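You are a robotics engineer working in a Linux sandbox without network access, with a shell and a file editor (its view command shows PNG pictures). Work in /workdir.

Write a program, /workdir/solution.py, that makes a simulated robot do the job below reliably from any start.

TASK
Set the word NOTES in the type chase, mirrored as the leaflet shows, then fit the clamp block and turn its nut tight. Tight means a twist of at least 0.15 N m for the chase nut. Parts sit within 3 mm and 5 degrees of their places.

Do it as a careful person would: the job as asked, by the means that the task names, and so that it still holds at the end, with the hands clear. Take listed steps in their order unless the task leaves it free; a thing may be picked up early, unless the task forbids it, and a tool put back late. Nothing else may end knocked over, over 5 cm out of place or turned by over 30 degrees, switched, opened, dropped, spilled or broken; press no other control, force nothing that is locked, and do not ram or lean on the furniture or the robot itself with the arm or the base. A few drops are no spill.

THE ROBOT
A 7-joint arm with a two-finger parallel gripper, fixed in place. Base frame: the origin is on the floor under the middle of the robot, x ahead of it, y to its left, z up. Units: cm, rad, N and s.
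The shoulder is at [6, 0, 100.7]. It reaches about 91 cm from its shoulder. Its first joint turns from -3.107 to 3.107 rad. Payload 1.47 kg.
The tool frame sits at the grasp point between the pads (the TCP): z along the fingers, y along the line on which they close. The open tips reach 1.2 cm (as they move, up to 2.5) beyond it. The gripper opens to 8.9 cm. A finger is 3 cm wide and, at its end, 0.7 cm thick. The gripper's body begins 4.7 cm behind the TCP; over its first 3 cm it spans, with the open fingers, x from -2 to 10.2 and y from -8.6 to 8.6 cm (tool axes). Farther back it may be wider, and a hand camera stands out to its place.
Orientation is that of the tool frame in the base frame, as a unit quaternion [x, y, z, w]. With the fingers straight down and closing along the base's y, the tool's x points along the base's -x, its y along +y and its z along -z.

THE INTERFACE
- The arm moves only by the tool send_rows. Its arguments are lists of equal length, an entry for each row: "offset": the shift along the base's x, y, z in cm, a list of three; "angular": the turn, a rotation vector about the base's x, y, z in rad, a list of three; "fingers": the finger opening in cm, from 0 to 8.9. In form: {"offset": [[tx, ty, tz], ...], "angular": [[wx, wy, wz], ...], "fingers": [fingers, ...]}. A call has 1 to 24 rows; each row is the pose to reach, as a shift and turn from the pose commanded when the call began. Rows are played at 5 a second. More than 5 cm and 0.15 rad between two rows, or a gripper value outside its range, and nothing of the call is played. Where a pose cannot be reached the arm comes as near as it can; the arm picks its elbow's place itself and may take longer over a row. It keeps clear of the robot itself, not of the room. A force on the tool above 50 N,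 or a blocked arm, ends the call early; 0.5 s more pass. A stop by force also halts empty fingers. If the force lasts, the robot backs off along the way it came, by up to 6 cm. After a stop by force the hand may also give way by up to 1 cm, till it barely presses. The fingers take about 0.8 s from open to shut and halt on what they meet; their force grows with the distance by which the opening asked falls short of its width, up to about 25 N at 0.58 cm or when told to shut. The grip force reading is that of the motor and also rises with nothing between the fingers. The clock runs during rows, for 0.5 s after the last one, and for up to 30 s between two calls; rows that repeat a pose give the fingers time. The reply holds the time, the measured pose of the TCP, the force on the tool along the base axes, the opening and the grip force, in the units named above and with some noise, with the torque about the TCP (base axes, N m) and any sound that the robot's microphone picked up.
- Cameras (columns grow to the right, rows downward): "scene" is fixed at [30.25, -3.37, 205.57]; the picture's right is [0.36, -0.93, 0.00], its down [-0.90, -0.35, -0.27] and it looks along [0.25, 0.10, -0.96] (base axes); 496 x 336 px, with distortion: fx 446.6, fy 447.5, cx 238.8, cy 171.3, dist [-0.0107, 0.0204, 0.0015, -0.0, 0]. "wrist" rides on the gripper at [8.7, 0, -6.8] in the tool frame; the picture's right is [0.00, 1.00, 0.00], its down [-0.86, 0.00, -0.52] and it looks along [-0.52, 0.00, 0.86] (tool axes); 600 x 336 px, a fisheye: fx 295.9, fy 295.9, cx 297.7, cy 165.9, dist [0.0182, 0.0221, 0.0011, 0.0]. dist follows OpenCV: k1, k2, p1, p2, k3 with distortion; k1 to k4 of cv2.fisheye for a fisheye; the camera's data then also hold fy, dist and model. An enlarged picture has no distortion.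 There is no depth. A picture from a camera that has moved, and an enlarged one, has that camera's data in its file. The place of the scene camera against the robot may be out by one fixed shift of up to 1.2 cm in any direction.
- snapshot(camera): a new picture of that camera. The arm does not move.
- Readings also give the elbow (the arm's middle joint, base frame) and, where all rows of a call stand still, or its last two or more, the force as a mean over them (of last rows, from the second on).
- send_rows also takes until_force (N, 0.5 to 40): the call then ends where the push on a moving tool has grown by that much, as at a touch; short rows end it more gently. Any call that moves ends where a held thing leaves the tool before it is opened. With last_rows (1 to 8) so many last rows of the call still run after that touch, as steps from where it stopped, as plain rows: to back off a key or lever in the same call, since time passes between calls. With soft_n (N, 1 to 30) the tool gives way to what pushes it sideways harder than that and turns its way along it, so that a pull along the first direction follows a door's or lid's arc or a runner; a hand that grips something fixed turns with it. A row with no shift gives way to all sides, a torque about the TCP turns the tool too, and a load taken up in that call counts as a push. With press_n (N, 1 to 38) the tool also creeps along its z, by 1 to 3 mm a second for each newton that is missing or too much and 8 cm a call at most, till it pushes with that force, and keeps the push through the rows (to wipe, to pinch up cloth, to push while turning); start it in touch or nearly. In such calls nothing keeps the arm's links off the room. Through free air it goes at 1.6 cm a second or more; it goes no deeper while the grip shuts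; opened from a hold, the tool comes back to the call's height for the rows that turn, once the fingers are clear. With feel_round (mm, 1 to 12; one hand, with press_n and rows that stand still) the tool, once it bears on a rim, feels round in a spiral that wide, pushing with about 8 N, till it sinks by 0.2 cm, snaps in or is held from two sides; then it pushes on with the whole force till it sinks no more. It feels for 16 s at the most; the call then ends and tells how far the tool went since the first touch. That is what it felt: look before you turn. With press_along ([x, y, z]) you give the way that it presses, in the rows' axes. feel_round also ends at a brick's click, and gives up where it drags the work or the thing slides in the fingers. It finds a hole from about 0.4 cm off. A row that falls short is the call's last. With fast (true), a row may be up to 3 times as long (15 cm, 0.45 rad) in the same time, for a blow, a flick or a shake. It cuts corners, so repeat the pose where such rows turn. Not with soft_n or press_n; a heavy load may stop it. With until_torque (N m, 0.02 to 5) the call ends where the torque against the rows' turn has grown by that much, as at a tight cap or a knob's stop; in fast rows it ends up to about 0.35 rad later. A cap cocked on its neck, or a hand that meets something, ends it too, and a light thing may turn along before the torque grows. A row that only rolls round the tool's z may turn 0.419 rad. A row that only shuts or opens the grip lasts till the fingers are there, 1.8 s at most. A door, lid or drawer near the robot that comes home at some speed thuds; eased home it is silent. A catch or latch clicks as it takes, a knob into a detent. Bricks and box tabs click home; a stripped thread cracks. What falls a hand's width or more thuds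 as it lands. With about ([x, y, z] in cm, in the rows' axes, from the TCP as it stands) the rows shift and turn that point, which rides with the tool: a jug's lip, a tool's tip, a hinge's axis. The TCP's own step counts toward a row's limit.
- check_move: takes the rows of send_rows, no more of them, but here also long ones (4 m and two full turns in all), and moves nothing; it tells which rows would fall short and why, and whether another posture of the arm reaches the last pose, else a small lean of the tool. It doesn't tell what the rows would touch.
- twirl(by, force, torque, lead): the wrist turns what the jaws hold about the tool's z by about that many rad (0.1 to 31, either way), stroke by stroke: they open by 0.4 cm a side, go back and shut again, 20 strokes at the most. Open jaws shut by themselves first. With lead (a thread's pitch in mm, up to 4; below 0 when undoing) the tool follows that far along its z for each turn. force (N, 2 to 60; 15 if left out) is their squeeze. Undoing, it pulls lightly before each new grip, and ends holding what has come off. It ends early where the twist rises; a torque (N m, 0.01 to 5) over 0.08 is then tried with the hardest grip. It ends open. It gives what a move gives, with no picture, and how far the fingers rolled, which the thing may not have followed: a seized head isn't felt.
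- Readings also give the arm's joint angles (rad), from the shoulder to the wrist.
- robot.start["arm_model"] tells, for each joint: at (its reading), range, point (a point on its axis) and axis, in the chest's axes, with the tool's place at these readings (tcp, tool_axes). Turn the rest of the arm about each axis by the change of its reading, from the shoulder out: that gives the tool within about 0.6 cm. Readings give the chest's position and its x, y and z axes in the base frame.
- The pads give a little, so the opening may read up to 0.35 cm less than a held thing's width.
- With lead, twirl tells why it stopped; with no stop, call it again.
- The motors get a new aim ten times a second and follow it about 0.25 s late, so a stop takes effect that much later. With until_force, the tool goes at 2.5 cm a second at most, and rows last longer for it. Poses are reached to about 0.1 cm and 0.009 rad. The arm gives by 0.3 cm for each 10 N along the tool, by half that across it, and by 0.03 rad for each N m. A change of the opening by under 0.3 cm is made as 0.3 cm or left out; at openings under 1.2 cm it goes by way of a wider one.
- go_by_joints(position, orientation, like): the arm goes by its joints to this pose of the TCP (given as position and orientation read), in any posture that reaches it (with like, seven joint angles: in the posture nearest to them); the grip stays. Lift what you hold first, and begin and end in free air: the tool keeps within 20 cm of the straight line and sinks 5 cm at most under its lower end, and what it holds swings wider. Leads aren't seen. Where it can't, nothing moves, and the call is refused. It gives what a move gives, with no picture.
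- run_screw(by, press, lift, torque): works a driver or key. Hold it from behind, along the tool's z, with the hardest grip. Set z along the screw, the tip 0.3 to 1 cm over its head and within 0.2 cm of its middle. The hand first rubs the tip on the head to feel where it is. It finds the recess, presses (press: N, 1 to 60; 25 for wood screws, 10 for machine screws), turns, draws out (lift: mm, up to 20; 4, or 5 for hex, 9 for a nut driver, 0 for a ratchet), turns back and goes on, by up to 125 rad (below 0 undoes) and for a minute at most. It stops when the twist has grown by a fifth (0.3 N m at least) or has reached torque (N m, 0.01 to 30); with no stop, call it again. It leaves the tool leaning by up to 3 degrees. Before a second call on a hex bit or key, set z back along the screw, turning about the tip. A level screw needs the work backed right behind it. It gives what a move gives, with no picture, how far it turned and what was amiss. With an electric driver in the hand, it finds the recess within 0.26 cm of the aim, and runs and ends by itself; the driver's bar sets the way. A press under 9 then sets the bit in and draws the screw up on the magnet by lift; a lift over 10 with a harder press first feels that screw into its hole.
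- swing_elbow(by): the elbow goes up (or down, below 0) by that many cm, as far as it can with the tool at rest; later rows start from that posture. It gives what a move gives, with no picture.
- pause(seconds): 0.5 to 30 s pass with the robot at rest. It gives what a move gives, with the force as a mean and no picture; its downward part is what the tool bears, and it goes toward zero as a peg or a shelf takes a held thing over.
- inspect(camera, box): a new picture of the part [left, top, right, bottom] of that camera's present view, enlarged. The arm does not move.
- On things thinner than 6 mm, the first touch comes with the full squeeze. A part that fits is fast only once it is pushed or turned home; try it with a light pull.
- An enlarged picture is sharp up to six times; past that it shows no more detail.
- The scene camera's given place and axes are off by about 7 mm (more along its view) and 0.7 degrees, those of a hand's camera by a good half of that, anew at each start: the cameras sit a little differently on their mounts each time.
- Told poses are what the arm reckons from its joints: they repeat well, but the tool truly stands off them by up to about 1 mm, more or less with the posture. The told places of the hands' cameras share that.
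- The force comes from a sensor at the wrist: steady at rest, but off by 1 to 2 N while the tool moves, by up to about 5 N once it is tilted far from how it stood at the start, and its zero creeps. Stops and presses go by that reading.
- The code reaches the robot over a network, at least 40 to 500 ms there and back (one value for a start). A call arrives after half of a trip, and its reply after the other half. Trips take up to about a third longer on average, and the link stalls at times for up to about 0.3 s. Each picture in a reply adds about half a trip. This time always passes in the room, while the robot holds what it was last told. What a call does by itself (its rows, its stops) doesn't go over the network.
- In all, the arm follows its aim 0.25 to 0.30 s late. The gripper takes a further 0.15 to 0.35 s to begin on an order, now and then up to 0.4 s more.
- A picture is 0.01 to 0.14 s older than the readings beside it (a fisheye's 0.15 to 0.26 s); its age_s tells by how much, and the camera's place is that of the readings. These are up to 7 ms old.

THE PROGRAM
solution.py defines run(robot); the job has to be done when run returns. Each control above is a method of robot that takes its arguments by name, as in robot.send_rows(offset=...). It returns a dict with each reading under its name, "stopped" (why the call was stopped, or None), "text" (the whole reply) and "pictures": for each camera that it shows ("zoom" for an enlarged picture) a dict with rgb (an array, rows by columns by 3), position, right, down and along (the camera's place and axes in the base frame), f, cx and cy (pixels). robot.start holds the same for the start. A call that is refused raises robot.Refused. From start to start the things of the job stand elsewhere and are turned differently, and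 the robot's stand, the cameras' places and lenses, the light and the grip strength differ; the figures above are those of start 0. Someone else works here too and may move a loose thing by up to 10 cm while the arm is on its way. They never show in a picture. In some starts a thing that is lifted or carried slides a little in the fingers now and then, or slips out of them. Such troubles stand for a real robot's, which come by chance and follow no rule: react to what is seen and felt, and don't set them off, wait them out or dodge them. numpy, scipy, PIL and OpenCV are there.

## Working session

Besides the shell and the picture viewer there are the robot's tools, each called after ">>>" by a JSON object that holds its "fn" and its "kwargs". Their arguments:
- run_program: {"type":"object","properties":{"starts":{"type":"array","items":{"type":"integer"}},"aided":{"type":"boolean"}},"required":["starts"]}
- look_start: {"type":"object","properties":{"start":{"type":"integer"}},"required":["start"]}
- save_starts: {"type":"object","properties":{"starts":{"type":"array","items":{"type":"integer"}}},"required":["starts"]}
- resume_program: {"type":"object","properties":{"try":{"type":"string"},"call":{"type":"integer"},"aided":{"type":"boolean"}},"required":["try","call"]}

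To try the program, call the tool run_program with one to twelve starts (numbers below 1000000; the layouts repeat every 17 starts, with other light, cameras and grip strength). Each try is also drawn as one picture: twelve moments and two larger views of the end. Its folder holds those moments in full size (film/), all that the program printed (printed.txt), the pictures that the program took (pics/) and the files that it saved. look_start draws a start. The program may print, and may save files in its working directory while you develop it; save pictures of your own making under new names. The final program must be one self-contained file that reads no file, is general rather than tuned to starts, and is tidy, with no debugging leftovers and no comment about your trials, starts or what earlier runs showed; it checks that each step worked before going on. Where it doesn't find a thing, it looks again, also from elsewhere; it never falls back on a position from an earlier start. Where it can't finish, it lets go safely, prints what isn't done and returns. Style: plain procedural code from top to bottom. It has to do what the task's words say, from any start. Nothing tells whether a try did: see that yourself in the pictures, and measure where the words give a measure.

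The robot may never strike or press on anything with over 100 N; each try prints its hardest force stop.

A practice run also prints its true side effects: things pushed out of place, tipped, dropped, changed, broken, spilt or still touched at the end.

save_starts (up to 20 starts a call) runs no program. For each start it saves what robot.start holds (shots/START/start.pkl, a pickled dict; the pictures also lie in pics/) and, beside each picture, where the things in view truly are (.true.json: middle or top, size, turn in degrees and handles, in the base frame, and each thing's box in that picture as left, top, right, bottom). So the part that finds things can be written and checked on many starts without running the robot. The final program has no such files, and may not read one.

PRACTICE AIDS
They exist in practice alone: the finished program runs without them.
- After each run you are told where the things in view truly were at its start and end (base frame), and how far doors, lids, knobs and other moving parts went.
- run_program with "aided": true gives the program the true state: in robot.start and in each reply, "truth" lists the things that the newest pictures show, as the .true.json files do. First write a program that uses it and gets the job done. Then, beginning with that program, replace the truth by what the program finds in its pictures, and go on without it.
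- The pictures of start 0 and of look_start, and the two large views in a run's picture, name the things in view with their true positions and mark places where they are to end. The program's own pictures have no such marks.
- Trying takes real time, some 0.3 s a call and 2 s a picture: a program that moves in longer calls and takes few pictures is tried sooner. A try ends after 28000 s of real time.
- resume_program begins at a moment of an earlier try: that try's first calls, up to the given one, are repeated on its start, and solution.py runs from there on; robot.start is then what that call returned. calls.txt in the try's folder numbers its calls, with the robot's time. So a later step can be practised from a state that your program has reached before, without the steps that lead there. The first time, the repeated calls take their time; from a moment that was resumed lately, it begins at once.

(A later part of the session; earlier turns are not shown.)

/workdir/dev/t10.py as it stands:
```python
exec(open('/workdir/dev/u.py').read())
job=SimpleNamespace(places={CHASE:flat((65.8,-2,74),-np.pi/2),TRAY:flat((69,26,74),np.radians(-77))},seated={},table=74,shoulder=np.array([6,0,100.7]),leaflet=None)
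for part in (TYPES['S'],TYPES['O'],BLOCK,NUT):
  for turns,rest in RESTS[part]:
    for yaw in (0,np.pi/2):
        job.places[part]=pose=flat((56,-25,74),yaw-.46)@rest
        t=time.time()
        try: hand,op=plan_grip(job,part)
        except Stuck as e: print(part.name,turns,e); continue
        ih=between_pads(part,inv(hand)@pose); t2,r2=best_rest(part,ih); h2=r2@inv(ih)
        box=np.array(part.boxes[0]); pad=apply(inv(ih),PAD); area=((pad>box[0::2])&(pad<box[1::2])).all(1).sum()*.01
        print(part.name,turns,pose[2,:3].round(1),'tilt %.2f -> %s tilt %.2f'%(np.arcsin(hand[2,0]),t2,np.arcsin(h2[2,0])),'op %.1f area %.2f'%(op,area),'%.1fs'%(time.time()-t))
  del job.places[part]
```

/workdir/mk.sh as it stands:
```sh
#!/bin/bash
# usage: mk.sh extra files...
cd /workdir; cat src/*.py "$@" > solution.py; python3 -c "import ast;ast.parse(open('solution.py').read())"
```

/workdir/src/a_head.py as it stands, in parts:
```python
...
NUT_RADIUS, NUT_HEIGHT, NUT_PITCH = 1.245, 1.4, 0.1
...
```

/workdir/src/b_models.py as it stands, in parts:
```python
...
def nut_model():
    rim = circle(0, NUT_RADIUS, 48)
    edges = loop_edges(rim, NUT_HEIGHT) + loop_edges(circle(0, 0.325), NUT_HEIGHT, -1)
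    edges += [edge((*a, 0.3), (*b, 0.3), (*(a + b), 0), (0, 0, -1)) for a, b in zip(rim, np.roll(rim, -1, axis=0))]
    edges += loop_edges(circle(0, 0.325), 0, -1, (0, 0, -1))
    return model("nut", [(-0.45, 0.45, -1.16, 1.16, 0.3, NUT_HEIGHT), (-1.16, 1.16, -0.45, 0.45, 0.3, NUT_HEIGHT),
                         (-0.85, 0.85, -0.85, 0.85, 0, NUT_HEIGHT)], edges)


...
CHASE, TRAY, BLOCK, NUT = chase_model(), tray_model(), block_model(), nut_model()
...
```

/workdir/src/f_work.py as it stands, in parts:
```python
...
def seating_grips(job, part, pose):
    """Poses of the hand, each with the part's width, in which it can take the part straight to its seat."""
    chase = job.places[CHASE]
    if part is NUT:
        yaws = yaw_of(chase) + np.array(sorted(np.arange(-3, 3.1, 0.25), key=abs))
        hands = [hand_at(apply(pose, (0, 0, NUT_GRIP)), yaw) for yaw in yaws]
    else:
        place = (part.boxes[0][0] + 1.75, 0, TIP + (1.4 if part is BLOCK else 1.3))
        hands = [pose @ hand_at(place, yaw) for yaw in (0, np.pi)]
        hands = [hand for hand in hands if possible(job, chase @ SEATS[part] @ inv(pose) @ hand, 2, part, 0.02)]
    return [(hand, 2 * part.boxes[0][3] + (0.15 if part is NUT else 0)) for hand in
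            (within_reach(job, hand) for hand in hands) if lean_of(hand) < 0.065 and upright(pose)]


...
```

```bash
cd /workdir; python3 - <<'E'
def sub(f,a,b,n=1):
    s=open(f).read(); assert s.count(a)==n,(f,a,s.count(a)); open(f,'w').write(s.replace(a,b))
sub('src/b_models.py',"[(-0.45, 0.45, -1.16, 1.16, 0.3, NUT_HEIGHT),","[(-0.62, 0.62, -1.1, 1.1, 0.3, NUT_HEIGHT),")
sub('src/f_work.py',"(0.15 if part is NUT else 0)","(0.28 if part is NUT else 0)",2)
E
python3 dev/t10.py | grep nut; ./mk.sh dev/trace.py
```

```text
nut 0 [0. 0. 1.] tilt -0.00 -> 0 tilt -0.00 op 3.6 area 0.96 0.0s
nut 0 [0. 0. 1.] tilt -0.00 -> 0 tilt -0.00 op 3.6 area 0.96 0.0s
nut 1 [1. 0. 0.] tilt -0.00 -> 1 tilt -0.00 op 3.6 area 1.43 0.2s
nut 1 [1. 0. 0.] tilt -0.50 -> 0 tilt 1.07 op 3.6 area 0.31 0.2s
nut 1 [-1.  0.  0.] tilt -0.00 -> 1 tilt -0.00 op 3.6 area 1.43 0.2s
nut 1 [-1.  0.  0.] tilt -0.50 -> 0 tilt 1.07 op 3.6 area 0.31 0.2s
nut 2 [-0.  0. -1.] tilt 1.12 -> 1 tilt -0.45 op 3.6 area 0.25 1.3s
nut 2 [-0.  0. -1.] tilt 1.12 -> 1 tilt -0.45 op 3.6 area 0.25 1.3s
```

>>> {"fn": "run_program", "kwargs": {"starts": [17,28,29,4,25,8]}}

```text
start 17: the program ran to its end; ended at 1165 s after 679 calls; force stops 1, the hardest at 50 N; side effects: none; picture: runs/017_start17/film.png
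truly, at the start (base frame, cm): letter s type middle [73.6, 22.7, 75.7], turned -77.0 degrees; letter e type middle [64.5, 33.5, 75.7], turned -77.0 degrees; letter t type middle [71.4, 32.5, 75.7], turned -77.0 degrees; letter o type middle [66.6, 23.7, 75.7], turned -77.0 degrees; letter n type middle [67.7, 18.9, 75.7], turned -77.0 degrees; clamp block middle [75.7, -20.6, 75.5], turned 28.0 degrees; chase nut middle [68.0, -15.9, 74.7], turned 85.0 degrees; letter m type middle [65.5, 28.6, 75.7], turned -77.0 degrees; type tray middle [69.3, 26.9, 74.5], turned -77.0 degrees; letter h type middle [72.5, 27.6, 75.7], turned -77.0 degrees
truly, at the end (base frame, cm): letter s type middle [65.9, 4.9, 77.6], turned -91.0 degrees; letter e type middle [65.9, 3.5, 77.6], turned -91.0 degrees; letter t type middle [65.8, 2.1, 77.6], turned -91.0 degrees; letter o type middle [65.8, 0.4, 77.6], turned -91.0 degrees; letter n type middle [65.8, -1.4, 77.6], turned -91.0 degrees; clamp block middle [65.7, -5.4, 76.5], turned -92.0 degrees; chase nut middle [65.7, -7.0, 76.5], turned 56.0 degrees; type chase middle [65.8, -2.0, 75.8], turned -91.0 degrees; leaflet middle [93.2, 0.1, 87.3], turned -91.0 degrees; type tray middle [69.3, 26.9, 74.5], turned -77.0 degrees; letter h type middle [72.5, 27.6, 75.7], turned -77.0 degrees; letter m type middle [65.5, 28.6, 75.7], turned -77.0 degrees
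The type S is not where it was seen.
NOTES is set and clamped; the nut took 0.20 N m.

start 28: the program ran to its end; ended at 445 s after 254 calls; force stops 0; side effects: none; picture: runs/017_start28/film.png
truly, at the start (base frame, cm): letter s type middle [35.9, 55.1, 75.7], turned -53.0 degrees; letter e type middle [23.1, 61.1, 75.7], turned -53.0 degrees; letter t type middle [29.9, 63.1, 75.7], turned -53.0 degrees; letter o type middle [29.1, 53.1, 75.7], turned -53.0 degrees; letter n type middle [32.1, 49.1, 75.7], turned -53.0 degrees; clamp block middle [58.4, 21.8, 75.5], turned -146.0 degrees; chase nut middle [79.4, 38.8, 74.7], turned -118.0 degrees; letter m type middle [26.1, 57.1, 75.7], turned -53.0 degrees; type tray middle [30.3, 57.1, 74.5], turned -53.0 degrees; letter h type middle [32.9, 59.1, 75.7], turned -53.0 degrees
truly, at the end (base frame, cm): letter s type middle [46.6, 46.4, 77.6], turned -45.0 degrees; letter e type middle [47.6, 45.5, 77.6], turned -45.0 degrees; letter t type middle [48.6, 44.5, 77.6], turned -45.0 degrees; letter o type middle [49.8, 43.2, 77.6], turned -45.0 degrees; letter n type middle [51.0, 42.0, 77.6], turned -45.0 degrees; clamp block middle [53.9, 39.2, 76.5], turned -45.0 degrees; chase nut middle [79.4, 38.8, 74.7], turned -118.0 degrees; type chase middle [51.5, 41.5, 75.8], turned -45.0 degrees; leaflet middle [64.8, 61.5, 87.3], turned -48.0 degrees; letter h type middle [32.9, 59.1, 75.7], turned -53.0 degrees; type tray middle [30.3, 57.1, 74.5], turned -53.0 degrees; letter m type middle [26.1, 57.1, 75.7], turned -53.0 degrees
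Stopped: there is no room to take the nut
Not done: the nut is not in its place; the nut is not tight

start 29: the program ran to its end; ended at 458 s after 224 calls; force stops 0; side effects: none; picture: runs/017_start29/film.png
truly, at the start (base frame, cm): letter s type middle [51.4, 23.6, 75.7], turned -95.0 degrees; letter e type middle [45.9, 36.6, 75.7], turned -95.0 degrees; letter t type middle [52.3, 33.6, 75.7], turned -95.0 degrees; letter o type middle [45.1, 26.7, 75.7], turned -95.0 degrees; letter n type middle [44.6, 21.7, 75.7], turned -95.0 degrees; clamp block middle [51.3, 4.7, 75.5], turned -56.0 degrees; chase nut middle [62.4, -17.5, 74.7], turned 110.0 degrees; letter m type middle [45.5, 31.6, 75.7], turned -95.0 degrees; letter h type middle [51.9, 28.6, 75.7], turned -95.0 degrees; type tray middle [48.6, 28.9, 74.5], turned -95.0 degrees; type chase middle [60.8, 3.0, 75.8], turned -90.0 degrees
truly, at the end (base frame, cm): letter s type middle [60.8, 9.9, 77.6], turned -90.0 degrees; letter e type middle [60.8, 8.5, 77.6], turned -90.0 degrees; letter t type middle [48.4, -16.3, 74.9], turned -65.0 degrees; letter o type middle [45.1, 26.7, 75.7], turned -95.0 degrees; letter n type middle [44.6, 21.7, 75.7], turned -95.0 degrees; clamp block middle [51.3, 4.7, 75.5], turned -56.0 degrees; chase nut middle [62.4, -17.5, 74.7], turned 110.0 degrees; type chase middle [60.8, 3.0, 75.8], turned -90.0 degrees; leaflet middle [81.4, 8.9, 87.3], turned -74.0 degrees
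The type T has slipped out of the fingers.
The type T has slipped out of the fingers.
The type T has slipped out of the fingers.
The type T has slipped out of the fingers.
Stopped: there is no free place for the type T
Not done: the type T is not in its place; the type O is not in its place; the type N is not in its place; the clamp block is not in its place; the nut is not in its place; the nut is not tight

start 4: the program ran to its end; ended at 617 s after 378 calls; force stops 0; side effects: none; picture: runs/017_start4/film.png
truly, at the start (base frame, cm): letter s type middle [76.5, 10.1, 75.7], turned -74.0 degrees; letter e type middle [66.7, 20.3, 75.7], turned -74.0 degrees; letter t type middle [73.7, 19.7, 75.7], turned -74.0 degrees; letter o type middle [69.5, 10.7, 75.7], turned -74.0 degrees; letter n type middle [70.8, 5.9, 75.7], turned -74.0 degrees; clamp block middle [56.0, 3.5, 75.5], turned -122.0 degrees; chase nut middle [58.0, -13.3, 74.7], turned 170.0 degrees
truly, at the end (base frame, cm): letter s type middle [70.8, -5.1, 77.6], turned -90.0 degrees; letter e type middle [70.8, -6.5, 77.6], turned -90.0 degrees; letter t type middle [70.8, -7.9, 77.6], turned -90.0 degrees; letter o type middle [70.8, -9.6, 77.6], turned -90.0 degrees; letter n type middle [70.8, -11.4, 77.6], turned -90.0 degrees; clamp block middle [70.8, -15.5, 76.5], turned -90.0 degrees; chase nut middle [70.7, -17.0, 76.5], turned 145.0 degrees; type chase middle [70.8, -12.0, 75.8], turned -90.0 degrees; leaflet middle [87.5, -22.7, 87.3], turned -92.0 degrees; type tray middle [71.9, 14.0, 74.5], turned -74.0 degrees; letter h type middle [75.1, 14.9, 75.7], turned -74.0 degrees; letter m type middle [68.1, 15.5, 75.7], turned -74.0 degrees
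NOTES is set and clamped; the nut took 0.19 N m.

start 25: the program ran to its end; ended at 421 s after 278 calls; force stops 0; side effects: none; picture: runs/017_start25/film.png
truly, at the start (base frame, cm): letter s type middle [76.1, 12.4, 75.7], turned -96.0 degrees; letter e type middle [70.8, 25.5, 75.7], turned -96.0 degrees; letter t type middle [77.1, 22.4, 75.7], turned -96.0 degrees; letter o type middle [69.8, 15.6, 75.7], turned -96.0 degrees; letter n type middle [69.3, 10.6, 75.7], turned -96.0 degrees; clamp block middle [72.2, -30.9, 75.5], turned -46.0 degrees; chase nut middle [54.2, -14.4, 74.7], turned -84.0 degrees
truly, at the end (base frame, cm): letter s type middle [70.8, -0.1, 77.6], turned -90.0 degrees; letter e type middle [70.8, -1.5, 77.6], turned -90.0 degrees; letter t type middle [60.6, 39.6, 75.2], turned 36.0 degrees; letter o type middle [69.8, 15.6, 75.7], turned -96.0 degrees; letter n type middle [69.3, 10.6, 75.7], turned -96.0 degrees; clamp block middle [72.2, -30.9, 75.5], turned -46.0 degrees; chase nut middle [54.2, -14.4, 74.7], turned -84.0 degrees; letter m type middle [70.3, 20.5, 75.7], turned -96.0 degrees; type tray middle [73.3, 17.7, 74.5], turned -96.0 degrees; letter h type middle [76.6, 17.4, 75.7], turned -96.0 degrees
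The fingers did not get the type T.
The fingers did not get the type T.
The fingers did not get the type T.
The fingers did not get the type T.
The fingers did not get the type T.
The fingers did not get the type T.
The fingers did not get the type T.
The fingers did not get the type T.
The fingers did not get the type T.
The fingers did not get the type T.
The fingers did not get the type T.
The fingers did not get the type T.
The fingers did not get the type T.
The fingers did not get the type T.
The fingers did not get the type T.
Stopped: the type T would not go in
Not done: the type T is not in its place; the type O is not in its place; the type N is not in its place; the clamp block is not in its place; the nut is not in its place; the nut is not tight

start 8: the program ran to its end; ended at 824 s after 419 calls; force stops 0; side effects: none; picture: runs/017_start8/film.png
truly, at the start (base frame, cm): letter s type middle [76.1, 12.4, 75.7], turned -96.0 degrees; letter e type middle [70.8, 25.5, 75.7], turned -96.0 degrees; letter t type middle [77.1, 22.4, 75.7], turned -96.0 degrees; letter o type middle [69.8, 15.6, 75.7], turned -96.0 degrees; letter n type middle [69.3, 10.6, 75.7], turned -96.0 degrees; clamp block middle [72.2, -30.9, 75.5], turned -46.0 degrees; chase nut middle [54.2, -14.4, 74.7], turned -84.0 degrees; type chase middle [70.8, -7.0, 75.8], turned -90.0 degrees; letter m type middle [70.3, 20.5, 75.7], turned -96.0 degrees
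truly, at the end (base frame, cm): letter s type middle [70.8, -0.1, 77.6], turned -91.0 degrees; letter e type middle [70.8, -1.5, 77.6], turned -91.0 degrees; letter t type middle [70.8, -2.9, 77.6], turned -91.0 degrees; letter o type middle [70.8, -4.6, 77.6], turned -91.0 degrees; letter n type middle [70.7, -6.4, 77.6], turned -91.0 degrees; clamp block middle [70.7, -10.5, 76.5], turned -91.0 degrees; chase nut middle [70.7, -12.0, 76.5], turned -107.0 degrees; type chase middle [70.7, -7.0, 75.8], turned -91.0 degrees; leaflet middle [96.5, -3.7, 87.3], turned -93.0 degrees; letter h type middle [76.6, 17.4, 75.7], turned -96.0 degrees; type tray middle [73.3, 17.7, 74.5], turned -96.0 degrees; letter m type middle [70.3, 20.5, 75.7], turned -96.0 degrees
The type N is not where it was seen.
NOTES is set and clamped; the nut took 0.19 N m.
```

```bash
cd /workdir; cat > dev/tr.sh <<'E'
#!/bin/bash
# compact trace
grep -v "best_fit\|  hand p\|  chase p" /workdir/runs/$1*/trace.txt | cut -c1-${2:-200}
E
chmod +x dev/tr.sh; for s in 17 29; do echo == $s; dev/tr.sh 017_start$s 230; done
```

```text
== 17
  11.7 cal True [0.11 0.07 0.85] [0.  0.1 0.2]
  44.1   ELBOW [-0.04, -0.511, 0.564, 2.477, 0.574, 0.494, -0.417] [-4.39, 3.19, 128.39] -> [0.084, -0.482, 0.45, 2.487, 0.454, 0.461, -0.33] [-3.52, 1.5, 128.91] [0.07 0.  ]
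  53.1 tray [69.3  26.56 73.72] [  0.   -0.  -77.5]
  69.8 chase [65.82 -1.98 73.94] [ -0.    0.  -90.1] cal [0.11 0.15 0.83] [0.4 0.1 0.2]
  77.2 pick type S False 3.97
 118.0 pick type S True 1.24
 118.0 CANNOT SEAT 0.01 0.0
 132.6 PUT DOWN [ 55.97 -23.83  79.76] lean 0.01 [-0.442, 0.49, -0.003, 1.899, -0.002, 0.742, -1.573]
 146.8 pick type S True 1.89
 159.6 insert True [ 0.34 -0.02  0.04]
 166.9 seated type S [0.11 0.01 0.  ] [-0. -0. -1.]
 173.4   ELBOW [0.243, -1.246, -0.529, 2.775, -0.892, 1.021, 0.674] [-18.91, -8.91, 114.29] -> [-0.225, -1.082, -0.236, 2.829, -0.396, 0.747, 0.297] [-17.2, 4.02, 119.0] [0.06 0.  ]
 208.5 pick type E True 1.89
 208.5 CANNOT SEAT 0.00 0.013340260420928004
 221.0 PUT DOWN [46.77 43.49 80.25] lean 0.01 [1.145, 0.648, -0.391, 1.677, 0.298, 0.871, -1.772]
 233.0 pick type E True 1.89
 240.1   ELBOW [0.541, 0.681, -0.639, 1.623, 0.468, 1.0, -1.817] [26.19, 8.5, 120.79] -> [0.208, 0.585, -0.211, 1.641, 0.15, 0.934, -1.627] [26.19, 3.1, 122.29] [0.04 0.01]
 248.6   PLAY short stopped in row 10: the force on the tool passed its limit at 50 N (the readings are from after the stop); the commanded pose is now the measured one [0.59 0.01] [-2.2, 0.4, 5.7] [0.199, 0.635, -0.199, 1.655, 0.
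 248.6   TEXT ['stops so far: 1, the hardest at 50 N', 'stopped in row 10: the force on the tool passed its limit at 50 N (the readings are from after the stop); the commanded pose is now the measured one']
 248.6 insert True [0.35 0.02 0.08]
 250.0   TEXT ['stops so far: 1, the hardest at 50 N']
 252.9   TEXT ['stops so far: 1, the hardest at 50 N', "stopped in row 10: the force on the tool changed by as much as was asked; the commanded pose now lies on the row's line, as far along as the tool got"]
 254.7   TEXT ['stops so far: 1, the hardest at 50 N']
 256.5   TEXT ['stops so far: 1, the hardest at 50 N']
 256.5 seated type E [-0.01  0.03  0.  ] [0.  0.  0.2]
 256.5   GRIP type T lean 0.05 roll 0.05 2.97
 260.6   TEXT ['stops so far: 1, the hardest at 50 N']
 262.3   TEXT ['stops so far: 1, the hardest at 50 N']
 262.3   GRIP type T lean 0.05 roll 0.05 2.97
 264.9   TEXT ['stops so far: 1, the hardest at 50 N']
 267.3   TEXT ['stops so far: 1, the hardest at 50 N']
 269.3   TEXT ['stops so far: 1, the hardest at 50 N']
 271.1   TEXT ['stops so far: 1, the hardest at 50 N']
 271.1 pick type T True 1.91
 275.6   TEXT ['stops so far: 1, the hardest at 50 N']
 278.1   TEXT ['stops so far: 1, the hardest at 50 N']
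 280.1   TEXT ['stops so far: 1, the hardest at 50 N']
 281.5   TEXT ['stops so far: 1, the hardest at 50 N']
 284.4   TEXT ['stops so far: 1, the hardest at 50 N', "stopped in row 10: the force on the tool changed by as much as was asked; the commanded pose now lies on the row's line, as far along as the tool got"]
 284.4 insert True [0.3  0.02 0.04]
 285.8   TEXT ['stops so far: 1, the hardest at 50 N']
 288.4   TEXT ['stops so far: 1, the hardest at 50 N', "stopped in row 9: the force on the tool changed by as much as was asked; the commanded pose now lies on the row's line, as far along as the tool got"]
 290.0   TEXT ['stops so far: 1, the hardest at 50 N']
 291.8   TEXT ['stops so far: 1, the hardest at 50 N']
 291.8 seated type T [-0.04  0.01  0.  ] [-0.   0.   1.4]
 298.3   TEXT ['stops so far: 1, the hardest at 50 N']
 299.7   ELBOW [0.792, 0.89, -0.621, 1.304, 0.527, 1.114, 1.466] [26.11, 16.02, 115.8] -> [0.6, 0.812, -0.312, 1.319, 0.258, 1.051, 1.599] [27.3, 12.61, 117.19] [0.07 0.  ]
 301.3   TEXT ['stops so far: 1, the hardest at 50 N']
 309.3   TEXT ['stops so far: 1, the hardest at 50 N']
 310.9   TEXT ['stops so far: 1, the hardest at 50 N']
 312.4   TEXT ['stops so far: 1, the hardest at 50 N']
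 314.8   TEXT ['stops so far: 1, the hardest at 50 N']
 316.6   TEXT ['stops so far: 1, the hardest at 50 N']
 318.4   TEXT ['stops so far: 1, the hardest at 50 N']
 318.4 pick type O True 1.89
 322.2   TEXT ['stops so far: 1, the hardest at 50 N']
 324.6   TEXT ['stops so far: 1, the hardest at 50 N']
 326.6   TEXT ['stops so far: 1, the hardest at 50 N']
 328.0   TEXT ['stops so far: 1, the hardest at 50 N']
 330.8   TEXT ['stops so far: 1, the hardest at 50 N', "stopped in row 10: the force on the tool changed by as much as was asked; the commanded pose now lies on the row's line, as far along as the tool got"]
 330.8 insert True [0.27 0.03 0.01]
 332.3   TEXT ['stops so far: 1, the hardest at 50 N']
 335.0   TEXT ['stops so far: 1, the hardest at 50 N', "stopped in row 10: the force on the tool changed by as much as was asked; the commanded pose now lies on the row's line, as far along as the tool got"]
 337.1   TEXT ['stops so far: 1, the hardest at 50 N']
 338.9   TEXT ['stops so far: 1, the hardest at 50 N']
 338.9 seated type O [ 0.01 -0.03  0.  ] [-0.   0.  -0.1]
 345.1   TEXT ['stops so far: 1, the hardest at 50 N']
 346.7   TEXT ['stops so far: 1, the hardest at 50 N']
 354.6   TEXT ['stops so far: 1, the hardest at 50 N']
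 356.3   TEXT ['stops so far: 1, the hardest at 50 N']
 357.7   TEXT ['stops so far: 1, the hardest at 50 N']
 360.1   TEXT ['stops so far: 1, the hardest at 50 N']
 361.9   TEXT ['stops so far: 1, the hardest at 50 N']
 363.7   TEXT ['stops so far: 1, the hardest at 50 N']
 363.7 pick type N True 1.89
 367.4   TEXT ['stops so far: 1, the hardest at 50 N']
 369.8   TEXT ['stops so far: 1, the hardest at 50 N']
 371.8   TEXT ['stops so far: 1, the hardest at 50 N']
 373.2   TEXT ['stops so far: 1, the hardest at 50 N']
 376.0   TEXT ['stops so far: 1, the hardest at 50 N', "stopped in row 10: the force on the tool changed by as much as was asked; the commanded pose now lies on the row's line, as far along as the tool got"]
 376.0 insert True [0.3  0.04 0.03]
 377.4   TEXT ['stops so far: 1, the hardest at 50 N']
 380.3   TEXT ['stops so far: 1, the hardest at 50 N', "stopped in row 10: the force on the tool changed by as much as was asked; the commanded pose now lies on the row's line, as far along as the tool got"]
 382.1   TEXT ['stops so far: 1, the hardest at 50 N']
 383.9   TEXT ['stops so far: 1, the hardest at 50 N']
 383.9 seated type N [0. 0. 0.] [0.  0.  0.1]
 389.9   TEXT ['stops so far: 1, the hardest at 50 N']
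 391.5   ELBOW [0.162, -0.806, 0.724, 2.548, 0.934, 0.728, -0.67] [-12.71, 0.5, 123.81] -> [0.674, -0.623, 0.314, 2.604, 0.403, 0.497, -0.295] [-5.21, -6.9, 127.4] [0.02 0.01]
 398.5   TEXT ['stops so far: 1, the hardest at 50 N']
 398.5   GRIP clamp block lean 0.01 roll -0.01 2.99
 412.1   TEXT ['stops so far: 1, the hardest at 50 N']
 413.5   TEXT ['stops so far: 1, the hardest at 50 N']
 415.9   TEXT ['stops so far: 1, the hardest at 50 N']
 418.3   TEXT ['stops so far: 1, the hardest at 50 N']
 420.1   TEXT ['stops so far: 1, the hardest at 50 N']
 421.9   TEXT ['stops so far: 1, the hardest at 50 N']
 421.9 pick clamp block True 1.89
 431.4   TEXT ['stops so far: 1, the hardest at 50 N']
 433.0   ELBOW [-0.665, 0.737, 0.77, 1.599, -0.578, 1.052, -1.286] [25.98, -11.0, 119.91] -> [-0.201, 0.583, 0.159, 1.63, -0.119, 0.944, -1.557] [26.19, -3.31, 122.31] [0.03 0.01]
 435.4   TEXT ['stops so far: 1, the hardest at 50 N']
 437.8   TEXT ['stops so far: 1, the hardest at 50 N']
 439.2   TEXT ['stops so far: 1, the hardest at 50 N']
 442.7   TEXT ['stops so far: 1, the hardest at 50 N', "stopped in row 14: the force on the tool changed by as much as was asked; the commanded pose now lies on the row's line, as far along as the tool got"]
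 442.7 insert True [ 0.   -0.01  0.03]
 444.6   TEXT ['stops so far: 1, the hardest at 50 N']
 446.4   TEXT ['stops so far: 1, the hardest at 50 N']
 446.4 seated clamp block [-0.02  0.01  0.  ] [-0.   0.  -0.6]
 450.2   TEXT ['stops so far: 1, the hardest at 50 N']
 452.3   TEXT ['stops so far: 1, the hardest at 50 N']
 454.5   TEXT ['stops so far: 1, the hardest at 50 N']
 456.9   TEXT ['stops so far: 1, the hardest at 50 N']
 458.9   TEXT ['stops so far: 1, the hardest at 50 N']
 460.8   TEXT ['stops so far: 1, the hardest at 50 N']
 460.8 pick nut True 2.48
 463.9   TEXT ['stops so far: 1, the hardest at 50 N']
 466.2   TEXT ['stops so far: 1, the hardest at 50 N']
 468.7   TEXT ['stops so far: 1, the hardest at 50 N']
 470.1   TEXT ['stops so far: 1, the hardest at 50 N']
 471.6   TEXT ['stops so far: 1, the hardest at 50 N', "stopped in row 4: the force on the tool changed by as much as was asked; the commanded pose now lies on the row's line, as far along as the tool got"]
 473.1   TEXT ['stops so far: 1, the hardest at 50 N']
 473.1   RETRY rise 0.11
 474.5   TEXT ['stops so far: 1, the hardest at 50 N']
 476.0   TEXT ['stops so far: 1, the hardest at 50 N', "stopped in row 4: the force on the tool changed by as much as was asked; the commanded pose now lies on the row's line, as far along as the tool got"]
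 477.4   TEXT ['stops so far: 1, the hardest at 50 N']
 477.4   RETRY rise 0.13
 478.8   TEXT ['stops so far: 1, the hardest at 50 N']
 480.4   TEXT ['stops so far: 1, the hardest at 50 N', "stopped in row 4: the force on the tool changed by as much as was asked; the commanded pose now lies on the row's line, as far along as the tool got"]
 481.8   TEXT ['stops so far: 1, the hardest at 50 N']
 481.8   RETRY rise 0.13
 483.2   TEXT ['stops so far: 1, the hardest at 50 N']
 484.8   TEXT ['stops so far: 1, the hardest at 50 N', "stopped in row 4: the force on the tool changed by as much as was asked; the commanded pose now lies on the row's line, as far along as the tool got"]
 486.2   TEXT ['stops so far: 1, the hardest at 50 N']
 486.2   RETRY rise 0.13
 487.6   TEXT ['stops so far: 1, the hardest at 50 N']
 489.3   TEXT ['stops so far: 1, the hardest at 50 N', "stopped in row 5: the force on the tool changed by as much as was asked; the commanded pose now lies on the row's line, as far along as the tool got"]
 489.3 insert True [ 0.05 -0.14  0.06]
 491.3   TEXT ['stops so far: 1, the hardest at 50 N']
 493.1   TEXT ['stops so far: 1, the hardest at 50 N']
 493.1 seated nut [-0.01 -0.01  0.  ] [-0.  0.  0.]
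 495.4   TEXT ['stops so far: 1, the hardest at 50 N']
 497.8   TEXT ['stops so far: 1, the hardest at 50 N']
 499.4   TEXT ['stops so far: 1, the hardest at 50 N']
 502.2   TEXT ['stops so far: 1, the hardest at 50 N']
 504.2   TEXT ['stops so far: 1, the hardest at 50 N']
 507.0   TEXT ['stops so far: 1, the hardest at 50 N']
 508.8   TEXT ['stops so far: 1, the hardest at 50 N']
 511.7   TEXT ['stops so far: 1, the hardest at 50 N']
 513.5   TEXT ['stops so far: 1, the hardest at 50 N']
 515.9   TEXT ['stops so far: 1, the hardest at 50 N']
 517.5   TEXT ['stops so far: 1, the hardest at 50 N']
 520.3   TEXT ['stops so far: 1, the hardest at 50 N']
 522.4   TEXT ['stops so far: 1, the hardest at 50 N']
 524.8   TEXT ['stops so far: 1, the hardest at 50 N']
 526.6   TEXT ['stops so far: 1, the hardest at 50 N']
 529.4   TEXT ['stops so far: 1, the hardest at 50 N']
 531.2   TEXT ['stops so far: 1, the hardest at 50 N']
 533.6   TEXT ['stops so far: 1, the hardest at 50 N']
 535.2   TEXT ['stops so far: 1, the hardest at 50 N']
 538.0   TEXT ['stops so far: 1, the hardest at 50 N']
 540.3   TEXT ['stops so far: 1, the hardest at 50 N']
 542.7   TEXT ['stops so far: 1, the hardest at 50 N']
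 544.3   TEXT ['stops so far: 1, the hardest at 50 N']
 547.1   TEXT ['stops so far: 1, the hardest at 50 N']
 548.9   TEXT ['stops so far: 1, the hardest at 50 N']
 551.3   TEXT ['stops so far: 1, the hardest at 50 N']
 553.2   TEXT ['stops so far: 1, the hardest at 50 N']
 556.0   TEXT ['stops so far: 1, the hardest at 50 N']
 557.8   TEXT ['stops so far: 1, the hardest at 50 N']
 560.2   TEXT ['stops so far: 1, the hardest at 50 N']
 562.1   TEXT ['stops so far: 1, the hardest at 50 N']
 564.9   TEXT ['stops so far: 1, the hardest at 50 N']
 566.7   TEXT ['stops so far: 1, the hardest at 50 N']
 569.1   TEXT ['stops so far: 1, the hardest at 50 N']
 570.9   TEXT ['stops so far: 1, the hardest at 50 N']
 573.7   TEXT ['stops so far: 1, the hardest at 50 N']
 575.7   TEXT ['stops so far: 1, the hardest at 50 N']
 578.1   TEXT ['stops so far: 1, the hardest at 50 N']
 579.9   TEXT ['stops so far: 1, the hardest at 50 N']
 582.8   TEXT ['stops so far: 1, the hardest at 50 N']
 584.6   TEXT ['stops so far: 1, the hardest at 50 N']
 587.0   TEXT ['stops so far: 1, the hardest at 50 N']
 588.8   TEXT ['stops so far: 1, the hardest at 50 N']
 591.6   TEXT ['stops so far: 1, the hardest at 50 N']
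 593.5   TEXT ['stops so far: 1, the hardest at 50 N']
 595.9   TEXT ['stops so far: 1, the hardest at 50 N']
 597.5   TEXT ['stops so far: 1, the hardest at 50 N']
 600.3   TEXT ['stops so far: 1, the hardest at 50 N']
 602.1   TEXT ['stops so far: 1, the hardest at 50 N']
 604.5   TEXT ['stops so far: 1, the hardest at 50 N']
 606.3   TEXT ['stops so far: 1, the hardest at 50 N']
 609.1   TEXT ['stops so far: 1, the hardest at 50 N']
 611.2   TEXT ['stops so far: 1, the hardest at 50 N']
 613.6   TEXT ['stops so far: 1, the hardest at 50 N']
 615.2   TEXT ['stops so far: 1, the hardest at 50 N']
 618.0   TEXT ['stops so far: 1, the hardest at 50 N']
 619.8   TEXT ['stops so far: 1, the hardest at 50 N']
 622.2   TEXT ['stops so far: 1, the hardest at 50 N']
 624.1   TEXT ['stops so far: 1, the hardest at 50 N']
 626.9   TEXT ['stops so far: 1, the hardest at 50 N']
 628.9   TEXT ['stops so far: 1, the hardest at 50 N']
 631.3   TEXT ['stops so far: 1, the hardest at 50 N']
 633.1   TEXT ['stops so far: 1, the hardest at 50 N']
 635.9   TEXT ['stops so far: 1, the hardest at 50 N']
 637.7   TEXT ['stops so far: 1, the hardest at 50 N']
 640.1   TEXT ['stops so far: 1, the hardest at 50 N']
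 641.7   TEXT ['stops so far: 1, the hardest at 50 N']
 644.6   TEXT ['stops so far: 1, the hardest at 50 N']
 646.6   TEXT ['stops so far: 1, the hardest at 50 N']
 649.0   TEXT ['stops so far: 1, the hardest at 50 N']
 650.8   TEXT ['stops so far: 1, the hardest at 50 N']
 653.6   TEXT ['stops so far: 1, the hardest at 50 N']
 655.6   TEXT ['stops so far: 1, the hardest at 50 N']
 658.0   TEXT ['stops so far: 1, the hardest at 50 N']
 659.9   TEXT ['stops so far: 1, the hardest at 50 N']
 662.7   TEXT ['stops so far: 1, the hardest at 50 N']
 664.5   TEXT ['stops so far: 1, the hardest at 50 N']
 667.1   TEXT ['stops so far: 1, the hardest at 50 N']
 668.9   TEXT ['stops so far: 1, the hardest at 50 N']
 671.7   TEXT ['stops so far: 1, the hardest at 50 N']
 673.7   TEXT ['stops so far: 1, the hardest at 50 N']
 676.1   TEXT ['stops so far: 1, the hardest at 50 N']
 678.0   TEXT ['stops so far: 1, the hardest at 50 N']
 680.8   TEXT ['stops so far: 1, the hardest at 50 N']
 682.6   TEXT ['stops so far: 1, the hardest at 50 N']
 685.0   TEXT ['stops so far: 1, the hardest at 50 N']
 687.0   TEXT ['stops so far: 1, the hardest at 50 N']
 689.8   TEXT ['stops so far: 1, the hardest at 50 N']
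 691.7   TEXT ['stops so far: 1, the hardest at 50 N']
 694.1   TEXT ['stops so far: 1, the hardest at 50 N']
 696.0   TEXT ['stops so far: 1, the hardest at 50 N']
 698.8   TEXT ['stops so far: 1, the hardest at 50 N']
 700.8   TEXT ['stops so far: 1, the hardest at 50 N']
 703.2   TEXT ['stops so far: 1, the hardest at 50 N']
 704.8   TEXT ['stops so far: 1, the hardest at 50 N']
 707.6   TEXT ['stops so far: 1, the hardest at 50 N']
 709.4   TEXT ['stops so far: 1, the hardest at 50 N']
 711.8   TEXT ['stops so far: 1, the hardest at 50 N', 'stopped in row 8: the torque grew by the amount asked; the commanded pose is now the measured one']
 713.6   TEXT ['stops so far: 1, the hardest at 50 N']
 716.4   TEXT ['stops so far: 1, the hardest at 50 N']
 723.3   TEXT ['stops so far: 1, the hardest at 50 N']
 724.5   TEXT ['stops so far: 1, the hardest at 50 N']
 730.9   TEXT ['stops so far: 1, the hardest at 50 N']
 737.3   TEXT ['stops so far: 1, the hardest at 50 N']
 743.6   TEXT ['stops so far: 1, the hardest at 50 N']
 749.9   TEXT ['stops so far: 1, the hardest at 50 N']
 756.2   TEXT ['stops so far: 1, the hardest at 50 N']
 762.7   TEXT ['stops so far: 1, the hardest at 50 N']
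 769.2   TEXT ['stops so far: 1, the hardest at 50 N']
 775.6   TEXT ['stops so far: 1, the hardest at 50 N']
 782.7   TEXT ['stops so far: 1, the hardest at 50 N']
 789.0   TEXT ['stops so far: 1, the hardest at 50 N']
 795.4   TEXT ['stops so far: 1, the hardest at 50 N']
 801.7   TEXT ['stops so far: 1, the hardest at 50 N']
 808.1   TEXT ['stops so far: 1, the hardest at 50 N']
 814.4   TEXT ['stops so far: 1, the hardest at 50 N']
 820.8   TEXT ['stops so far: 1, the hardest at 50 N']
 827.1   TEXT ['stops so far: 1, the hardest at 50 N']
 833.4   TEXT ['stops so far: 1, the hardest at 50 N']
 839.8   TEXT ['stops so far: 1, the hardest at 50 N']
 846.9   TEXT ['stops so far: 1, the hardest at 50 N']
 854.0   TEXT ['stops so far: 1, the hardest at 50 N']
 856.9   TEXT ['stops so far: 1, the hardest at 50 N']
 858.9   TEXT ['stops so far: 1, the hardest at 50 N']
 860.1   TEXT ['stops so far: 1, the hardest at 50 N', 'stopped in row 3: the torque grew by the amount asked; the commanded pose is now the measured one']
 861.9   TEXT ['stops so far: 1, the hardest at 50 N']
 864.7   TEXT ['stops so far: 1, the hardest at 50 N']
 871.6   TEXT ['stops so far: 1, the hardest at 50 N']
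 872.9   TEXT ['stops so far: 1, the hardest at 50 N']
 879.2   TEXT ['stops so far: 1, the hardest at 50 N']
 885.5   TEXT ['stops so far: 1, the hardest at 50 N']
 891.9   TEXT ['stops so far: 1, the hardest at 50 N']
 898.2   TEXT ['stops so far: 1, the hardest at 50 N']
 904.5   TEXT ['stops so far: 1, the hardest at 50 N']
 910.9   TEXT ['stops so far: 1, the hardest at 50 N']
 917.3   TEXT ['stops so far: 1, the hardest at 50 N']
 923.6   TEXT ['stops so far: 1, the hardest at 50 N']
 930.0   TEXT ['stops so far: 1, the hardest at 50 N']
 936.3   TEXT ['stops so far: 1, the hardest at 50 N']
 942.7   TEXT ['stops so far: 1, the hardest at 50 N']
 949.0   TEXT ['stops so far: 1, the hardest at 50 N']
 955.4   TEXT ['stops so far: 1, the hardest at 50 N']
 961.7   TEXT ['stops so far: 1, the hardest at 50 N']
 968.1   TEXT ['stops so far: 1, the hardest at 50 N']
 974.4   TEXT ['stops so far: 1, the hardest at 50 N']
 980.8   TEXT ['stops so far: 1, the hardest at 50 N']
 987.2   TEXT ['stops so far: 1, the hardest at 50 N']
 993.5   TEXT ['stops so far: 1, the hardest at 50 N']
1000.4   TEXT ['stops so far: 1, the hardest at 50 N']
1003.2   TEXT ['stops so far: 1, the hardest at 50 N']
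1005.0   TEXT ['stops so far: 1, the hardest at 50 N']
1006.3   TEXT ['stops so far: 1, the hardest at 50 N', 'stopped in row 3: the torque grew by the amount asked; the commanded pose is now the measured one']
1007.9   TEXT ['stops so far: 1, the hardest at 50 N']
1010.8   TEXT ['stops so far: 1, the hardest at 50 N']
1017.9   TEXT ['stops so far: 1, the hardest at 50 N']
1019.1   TEXT ['stops so far: 1, the hardest at 50 N']
1025.5   TEXT ['stops so far: 1, the hardest at 50 N']
1031.8   TEXT ['stops so far: 1, the hardest at 50 N']
1038.2   TEXT ['stops so far: 1, the hardest at 50 N']
1044.5   TEXT ['stops so far: 1, the hardest at 50 N']
1050.8   TEXT ['stops so far: 1, the hardest at 50 N']
1058.0   TEXT ['stops so far: 1, the hardest at 50 N']
1064.3   TEXT ['stops so far: 1, the hardest at 50 N']
1070.7   TEXT ['stops so far: 1, the hardest at 50 N']
1077.0   TEXT ['stops so far: 1, the hardest at 50 N']
1083.4   TEXT ['stops so far: 1, the hardest at 50 N']
1089.7   TEXT ['stops so far: 1, the hardest at 50 N']
1096.0   TEXT ['stops so far: 1, the hardest at 50 N']
1102.5   TEXT ['stops so far: 1, the hardest at 50 N']
1108.9   TEXT ['stops so far: 1, the hardest at 50 N']
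1116.0   TEXT ['stops so far: 1, the hardest at 50 N']
1122.3   TEXT ['stops so far: 1, the hardest at 50 N']
1128.7   TEXT ['stops so far: 1, the hardest at 50 N']
1135.0   TEXT ['stops so far: 1, the hardest at 50 N']
1141.3   TEXT ['stops so far: 1, the hardest at 50 N']
1148.3   TEXT ['stops so far: 1, the hardest at 50 N']
1150.3   TEXT ['stops so far: 1, the hardest at 50 N']
1150.3 twist 0.1975 0.02/3.00 0.18/2.35 0.17/2.35 0.19/2.39 0.14/2.39 0.15/2.39 0.18/2.44 0.14/2.44 0.14/2.44 0.11/2.48 0.12/2.48 0.08/2.48 0.10/2.48 0.11/2.48 0.03/2.48 0.00/2.48 0.03/2.48 -0.05/2.48 -0.06/2.44 -0.05/2.44 -0.04/2
1152.9   TEXT ['stops so far: 1, the hardest at 50 N']
1157.0   TEXT ['stops so far: 1, the hardest at 50 N']
1157.0 chase [65.79 -2.   73.97] [ -0.    0.  -90.8] cal [0.11 0.14 0.83] [0.4 0.1 0.2]
1161.0   TEXT ['stops so far: 1, the hardest at 50 N']
1165.0   TEXT ['stops so far: 1, the hardest at 50 N']
real 1418 s
== 29
   9.1 cal True [-0.47 -0.27  0.42] [ 0.   0.1 -0.1]
  16.4   ELBOW [-0.358, -0.501, 0.532, 2.48, 0.546, 0.483, -0.398] [-2.5, 6.0, 128.59] -> [-0.168, -0.464, 0.356, 2.496, 0.363, 0.442, -0.265] [-2.29, 3.3, 129.08] [0.03 0.  ]
  52.2 tray [48.44 28.87 73.68] [ -0.   -0.  -94.9]
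  66.1 chase [60.83  3.   74.  ] [  0.  -0. -90.] cal [-0.47 -0.03  0.36] [ 1.2  0.1 -0.1]
  88.0 pick type S True 1.89
  98.9 insert True [ 0.25  0.01 -0.03]
 105.8 seated type S [-0.02 -0.03  0.  ] [ 0.  -0.  -0.7]
 119.0 pick type E True 1.89
 130.8 insert True [0.34 0.06 0.04]
 138.2 seated type E [-0.02 -0.03  0.  ] [-0.   0.   0.7]
 150.8 pick type T True 1.89
 162.4 insert True [0.34 0.02 0.06]
 179.7 pick type T True 1.89
 179.7   SLID p37 [0.85 0.92 0.92 0.9 ] [ 0.17  0.02 -0.19] [ 0.6 -0.1  0. ] 1.89
 179.7 CANNOT SEAT 0.02 0.0
 185.7 SLIP stopped in row 6: the held thing left the tool; the commanded pose is now the measured one 0.0 dict_values([[array([ 48.9 , -15.01,  76.64])]])
 212.6 pick type T True 1.89
 215.6 SLIP stopped in row 9: the held thing left the tool; the commanded pose is now the measured one 0.0 dict_values([[array([57.37,  0.46, 80.65])]])
 243.0   ANYWAY [50, 51, 52] type T [55.49 -5.84 74.3 ] 0.93 mid [55.43 -5.76 74.62] up [-1.   -0.    0.01] z [ 0.   -1.    0.01]
 243.0   GRIP type T lean 1.12 roll -0.00 2.97
 271.7   ELBOW [-1.501, 1.702, 1.471, 1.665, -0.585, 1.382, -1.573] [13.19, -28.5, 96.4] -> [-0.773, 0.789, 0.291, 1.653, 0.716, 1.454, -2.442] [24.48, -15.91, 117.81] [0.09 0.01]
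 273.6   GRIP type T lean 1.12 roll 0.00 2.97
 282.0 pick type T True 1.89
 282.0   SLID p54 [0.58 0.93 0.97 0.86] [ 0.29  0.06 -0.6 ] [ 0.6 25.   0.2] 1.89
 282.0 CANNOT SEAT 0.89 -0.05371201869839126
 290.7 SLIP stopped in row 4: the held thing left the tool; the commanded pose is now the measured one 0.0 dict_values([[array([ 50.04, -14.77,  80.38])]])
 304.3   PLAY short None [3.87 1.21] [-0.7, -1.0, 0.3] [1.805, -1.682, -1.134, 2.138, 1.682, -1.651, -3.061]
 305.3   ELBOW [1.805, -1.682, -1.134, 2.138, 1.682, -1.651, -3.061] [17.4, -27.51, 99.69] -> [1.803, -1.679, -1.134, 2.14, 1.682, -1.649, -3.06] [17.4, -27.51, 99.69] [0.02 0.  ]
 310.2   ELBOW [2.093, -1.098, -1.669, 1.754, 2.028, -1.403, -2.274] [23.7, -20.21, 113.61] -> [2.642, -0.546, -2.737, 1.641, 2.896, -1.007, -2.934] [24.01, -7.4, 123.19] [0.09 0.  ]
 318.5   ELBOW [2.231, -0.672, -2.173, 1.733, 2.527, -1.079, -1.456] [22.02, -13.62, 121.81] -> [2.435, -0.555, -2.503, 1.707, 2.766, -1.009, -1.655] [22.52, -9.97, 123.4] [0.08 0.01]
 318.5   ANYWAY [59, 60, 61] type T [47.49 -9.34 74.3 ] 0.96 mid [47.49 -9.35 74.7 ] up [ 1.   -0.01  0.01] z [ 0.83 -0.56  0.01]
 318.5   GRIP type T lean 0.50 roll -0.00 2.97
 338.4   GRIP type T lean 0.50 roll 0.00 2.97
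 346.8 pick type T True 1.92
 346.8 CANNOT SEAT 1.07 0.0
 351.7   PLAY short None [2.79 0.92] [-0.6, -0.6, -0.3] [1.625, -1.614, -1.356, 2.117, 1.616, -1.314, -3.065]
 352.7   ELBOW [1.625, -1.614, -1.356, 2.117, 1.616, -1.314, -3.065] [12.68, -29.0, 100.6] -> [1.627, -1.611, -1.358, 2.114, 1.62, -1.314, -3.065] [12.68, -29.0, 100.6] [0.03 0.  ]
 353.8   PLAY short None [7.14 0.92] [-0.4, -0.5, -0.1] [1.641, -1.672, -1.326, 2.115, 1.581, -1.37, -3.063]
 355.0 SLIP stopped in row 3: the held thing left the tool; the commanded pose is now the measured one 0.0 dict_values([[array([ 49.36, -14.14,  80.9 ])]])
 361.6   ELBOW [1.491, -1.183, -1.196, 2.658, 1.401, -1.295, -1.628] [8.82, -26.69, 113.51] -> [0.391, -0.291, -0.412, 2.59, 2.084, -0.321, -1.929] [3.31, -3.36, 130.09] [0.04 0.01]
 371.9   PLAY short None [4.01 1.2 ] [-0.4, -0.6, 0.6] [1.81, -1.682, -1.134, 2.143, 1.684, -1.653, -3.061]
 372.9   ELBOW [1.81, -1.682, -1.134, 2.143, 1.684, -1.653, -3.061] [17.62, -27.41, 99.6] -> [1.808, -1.681, -1.134, 2.145, 1.684, -1.651, -3.06] [17.61, -27.39, 99.68] [0.04 0.  ]
 377.8   ELBOW [2.114, -1.1, -1.677, 1.731, 2.026, -1.405, -2.285] [24.09, -19.91, 113.48] -> [2.698, -0.548, -2.806, 1.621, 2.937, -1.005, -2.971] [24.4, -6.8, 123.11] [0.09 0.  ]
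 386.0   ELBOW [2.243, -0.681, -2.164, 1.723, 2.51, -1.086, -1.44] [22.28, -13.49, 121.62] -> [2.454, -0.56, -2.51, 1.693, 2.761, -1.011, -1.648] [22.8, -9.81, 123.29] [0.08 0.  ]
 386.0   ANYWAY [69, 70, 71] type T [47.99 -9.09 74.3 ] 0.98 mid [47.79 -9.25 75.01] up [ 0.    0.01 -1.  ] z [ 0.   -0.01 -1.  ]
 386.0   GRIP type T lean 0.50 roll 0.00 2.6500000000000004
 406.4   PLAY short None [1.8  0.97] [-0.1, 0.3, 0.0] [2.372, -1.208, -1.834, 1.606, 1.958, -1.651, -3.058]
 407.4   ELBOW [2.372, -1.208, -1.834, 1.606, 1.958, -1.651, -3.058] [29.49, -15.8, 109.78] -> [2.372, -1.206, -1.834, 1.604, 1.96, -1.651, -3.058] [29.49, -15.8, 109.89] [0.02 0.  ]
 407.4   GRIP type T lean 0.50 roll 0.00 2.6500000000000004
 414.5   ELBOW [2.014, -1.093, -2.014, 1.511, 2.653, -1.196, -1.646] [21.91, -22.38, 112.18] -> [2.206, -0.892, -2.445, 1.484, 3.065, -1.131, -1.969] [23.81, -18.4, 115.99] [0.05 0.01]
 423.7 pick type T True 1.57
 423.7 CANNOT SEAT 0.50 -23.443820406500933
 430.5   PLAY short None [1.58 0.88] [0.0, -0.6, -0.4] [1.435, -1.482, -1.433, 2.229, 1.684, -1.0, -3.063]
 431.5   ELBOW [1.435, -1.482, -1.433, 2.229, 1.684, -1.0, -3.063] [7.21, -29.61, 104.0] -> [1.435, -1.482, -1.433, 2.229, 1.684, -0.998, -3.063] [7.21, -29.61, 104.0] [0.04 0.  ]
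 432.5   PLAY short None [6.5  0.88] [-0.2, -0.8, -0.5] [1.475, -1.737, -1.333, 2.231, 1.538, -1.23, -3.065]
 433.6   PLAY short None [15.79  0.7 ] [0.1, -0.7, -0.7] [1.477, -1.691, -1.321, 2.225, 1.58, -1.215, -3.06]
 434.6   ELBOW [1.477, -1.691, -1.321, 2.225, 1.58, -1.215, -3.06] [8.3, -29.62, 98.49] -> [1.452, -1.588, -1.365, 2.224, 1.639, -1.117, -3.065] [7.62, -29.7, 101.3] [0.04 0.  ]
 435.7   PLAY short None [17.27  0.7 ] [-0.2, -1.0, -0.2] [1.485, -1.745, -1.3, 2.225, 1.546, -1.262, -3.056]
 436.8   PLAY short None [23.06  0.6 ] [-0.5, -0.6, -0.6] [1.477, -1.716, -1.312, 2.225, 1.564, -1.234, -3.054]
 437.8   ELBOW [1.477, -1.716, -1.312, 2.225, 1.564, -1.234, -3.054] [8.29, -29.5, 97.82] -> [1.464, -1.66, -1.337, 2.225, 1.595, -1.182, -3.054] [7.89, -29.7, 99.3] [0.02 0.  ]
 439.1   PLAY short None [23.82  0.61] [-0.4, -0.7, -0.4] [1.477, -1.759, -1.3, 2.225, 1.539, -1.267, -3.06]
 440.2   PLAY short None [3.17 0.85] [-0.4, -0.5, -0.2] [1.47, -1.728, -1.306, 2.225, 1.56, -1.243, -3.058]
 441.2   ELBOW [1.47, -1.728, -1.306, 2.225, 1.56, -1.243, -3.058] [8.1, -29.5, 97.5] -> [1.449, -1.642, -1.344, 2.225, 1.611, -1.161, -3.06] [7.51, -29.7, 99.78] [0.01 0.  ]
 442.3   PLAY short None [8.07 0.85] [-0.5, -0.9, -0.6] [1.464, -1.709, -1.314, 2.225, 1.571, -1.225, -3.056]
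 443.2   PLAY short None [15.35  0.71] [-0.6, -0.9, -0.5] [1.464, -1.709, -1.314, 2.225, 1.571, -1.223, -3.056]
 444.2   ELBOW [1.464, -1.709, -1.314, 2.225, 1.571, -1.223, -3.056] [8.01, -29.6, 98.02] -> [1.454, -1.66, -1.337, 2.225, 1.599, -1.178, -3.058] [7.59, -29.69, 99.31] [0.02 0.  ]
 445.4   PLAY short None [16.82  0.71] [0.2, -1.0, -0.4] [1.443, -1.665, -1.34, 2.225, 1.597, -1.173, -3.061]
 446.5   PLAY short None [22.52  0.61] [-0.2, -0.6, -0.8] [1.447, -1.662, -1.337, 2.224, 1.602, -1.176, -3.061]
 447.5   ELBOW [1.447, -1.662, -1.337, 2.224, 1.602, -1.176, -3.061] [7.4, -29.7, 99.3] -> [1.442, -1.642, -1.344, 2.224, 1.613, -1.157, -3.063] [7.29, -29.67, 99.81] [0.03 0.  ]
 448.6   PLAY short None [23.52  0.61] [-0.1, -1.1, -0.4] [1.461, -1.735, -1.309, 2.224, 1.557, -1.239, -3.056]
real 475 s
```

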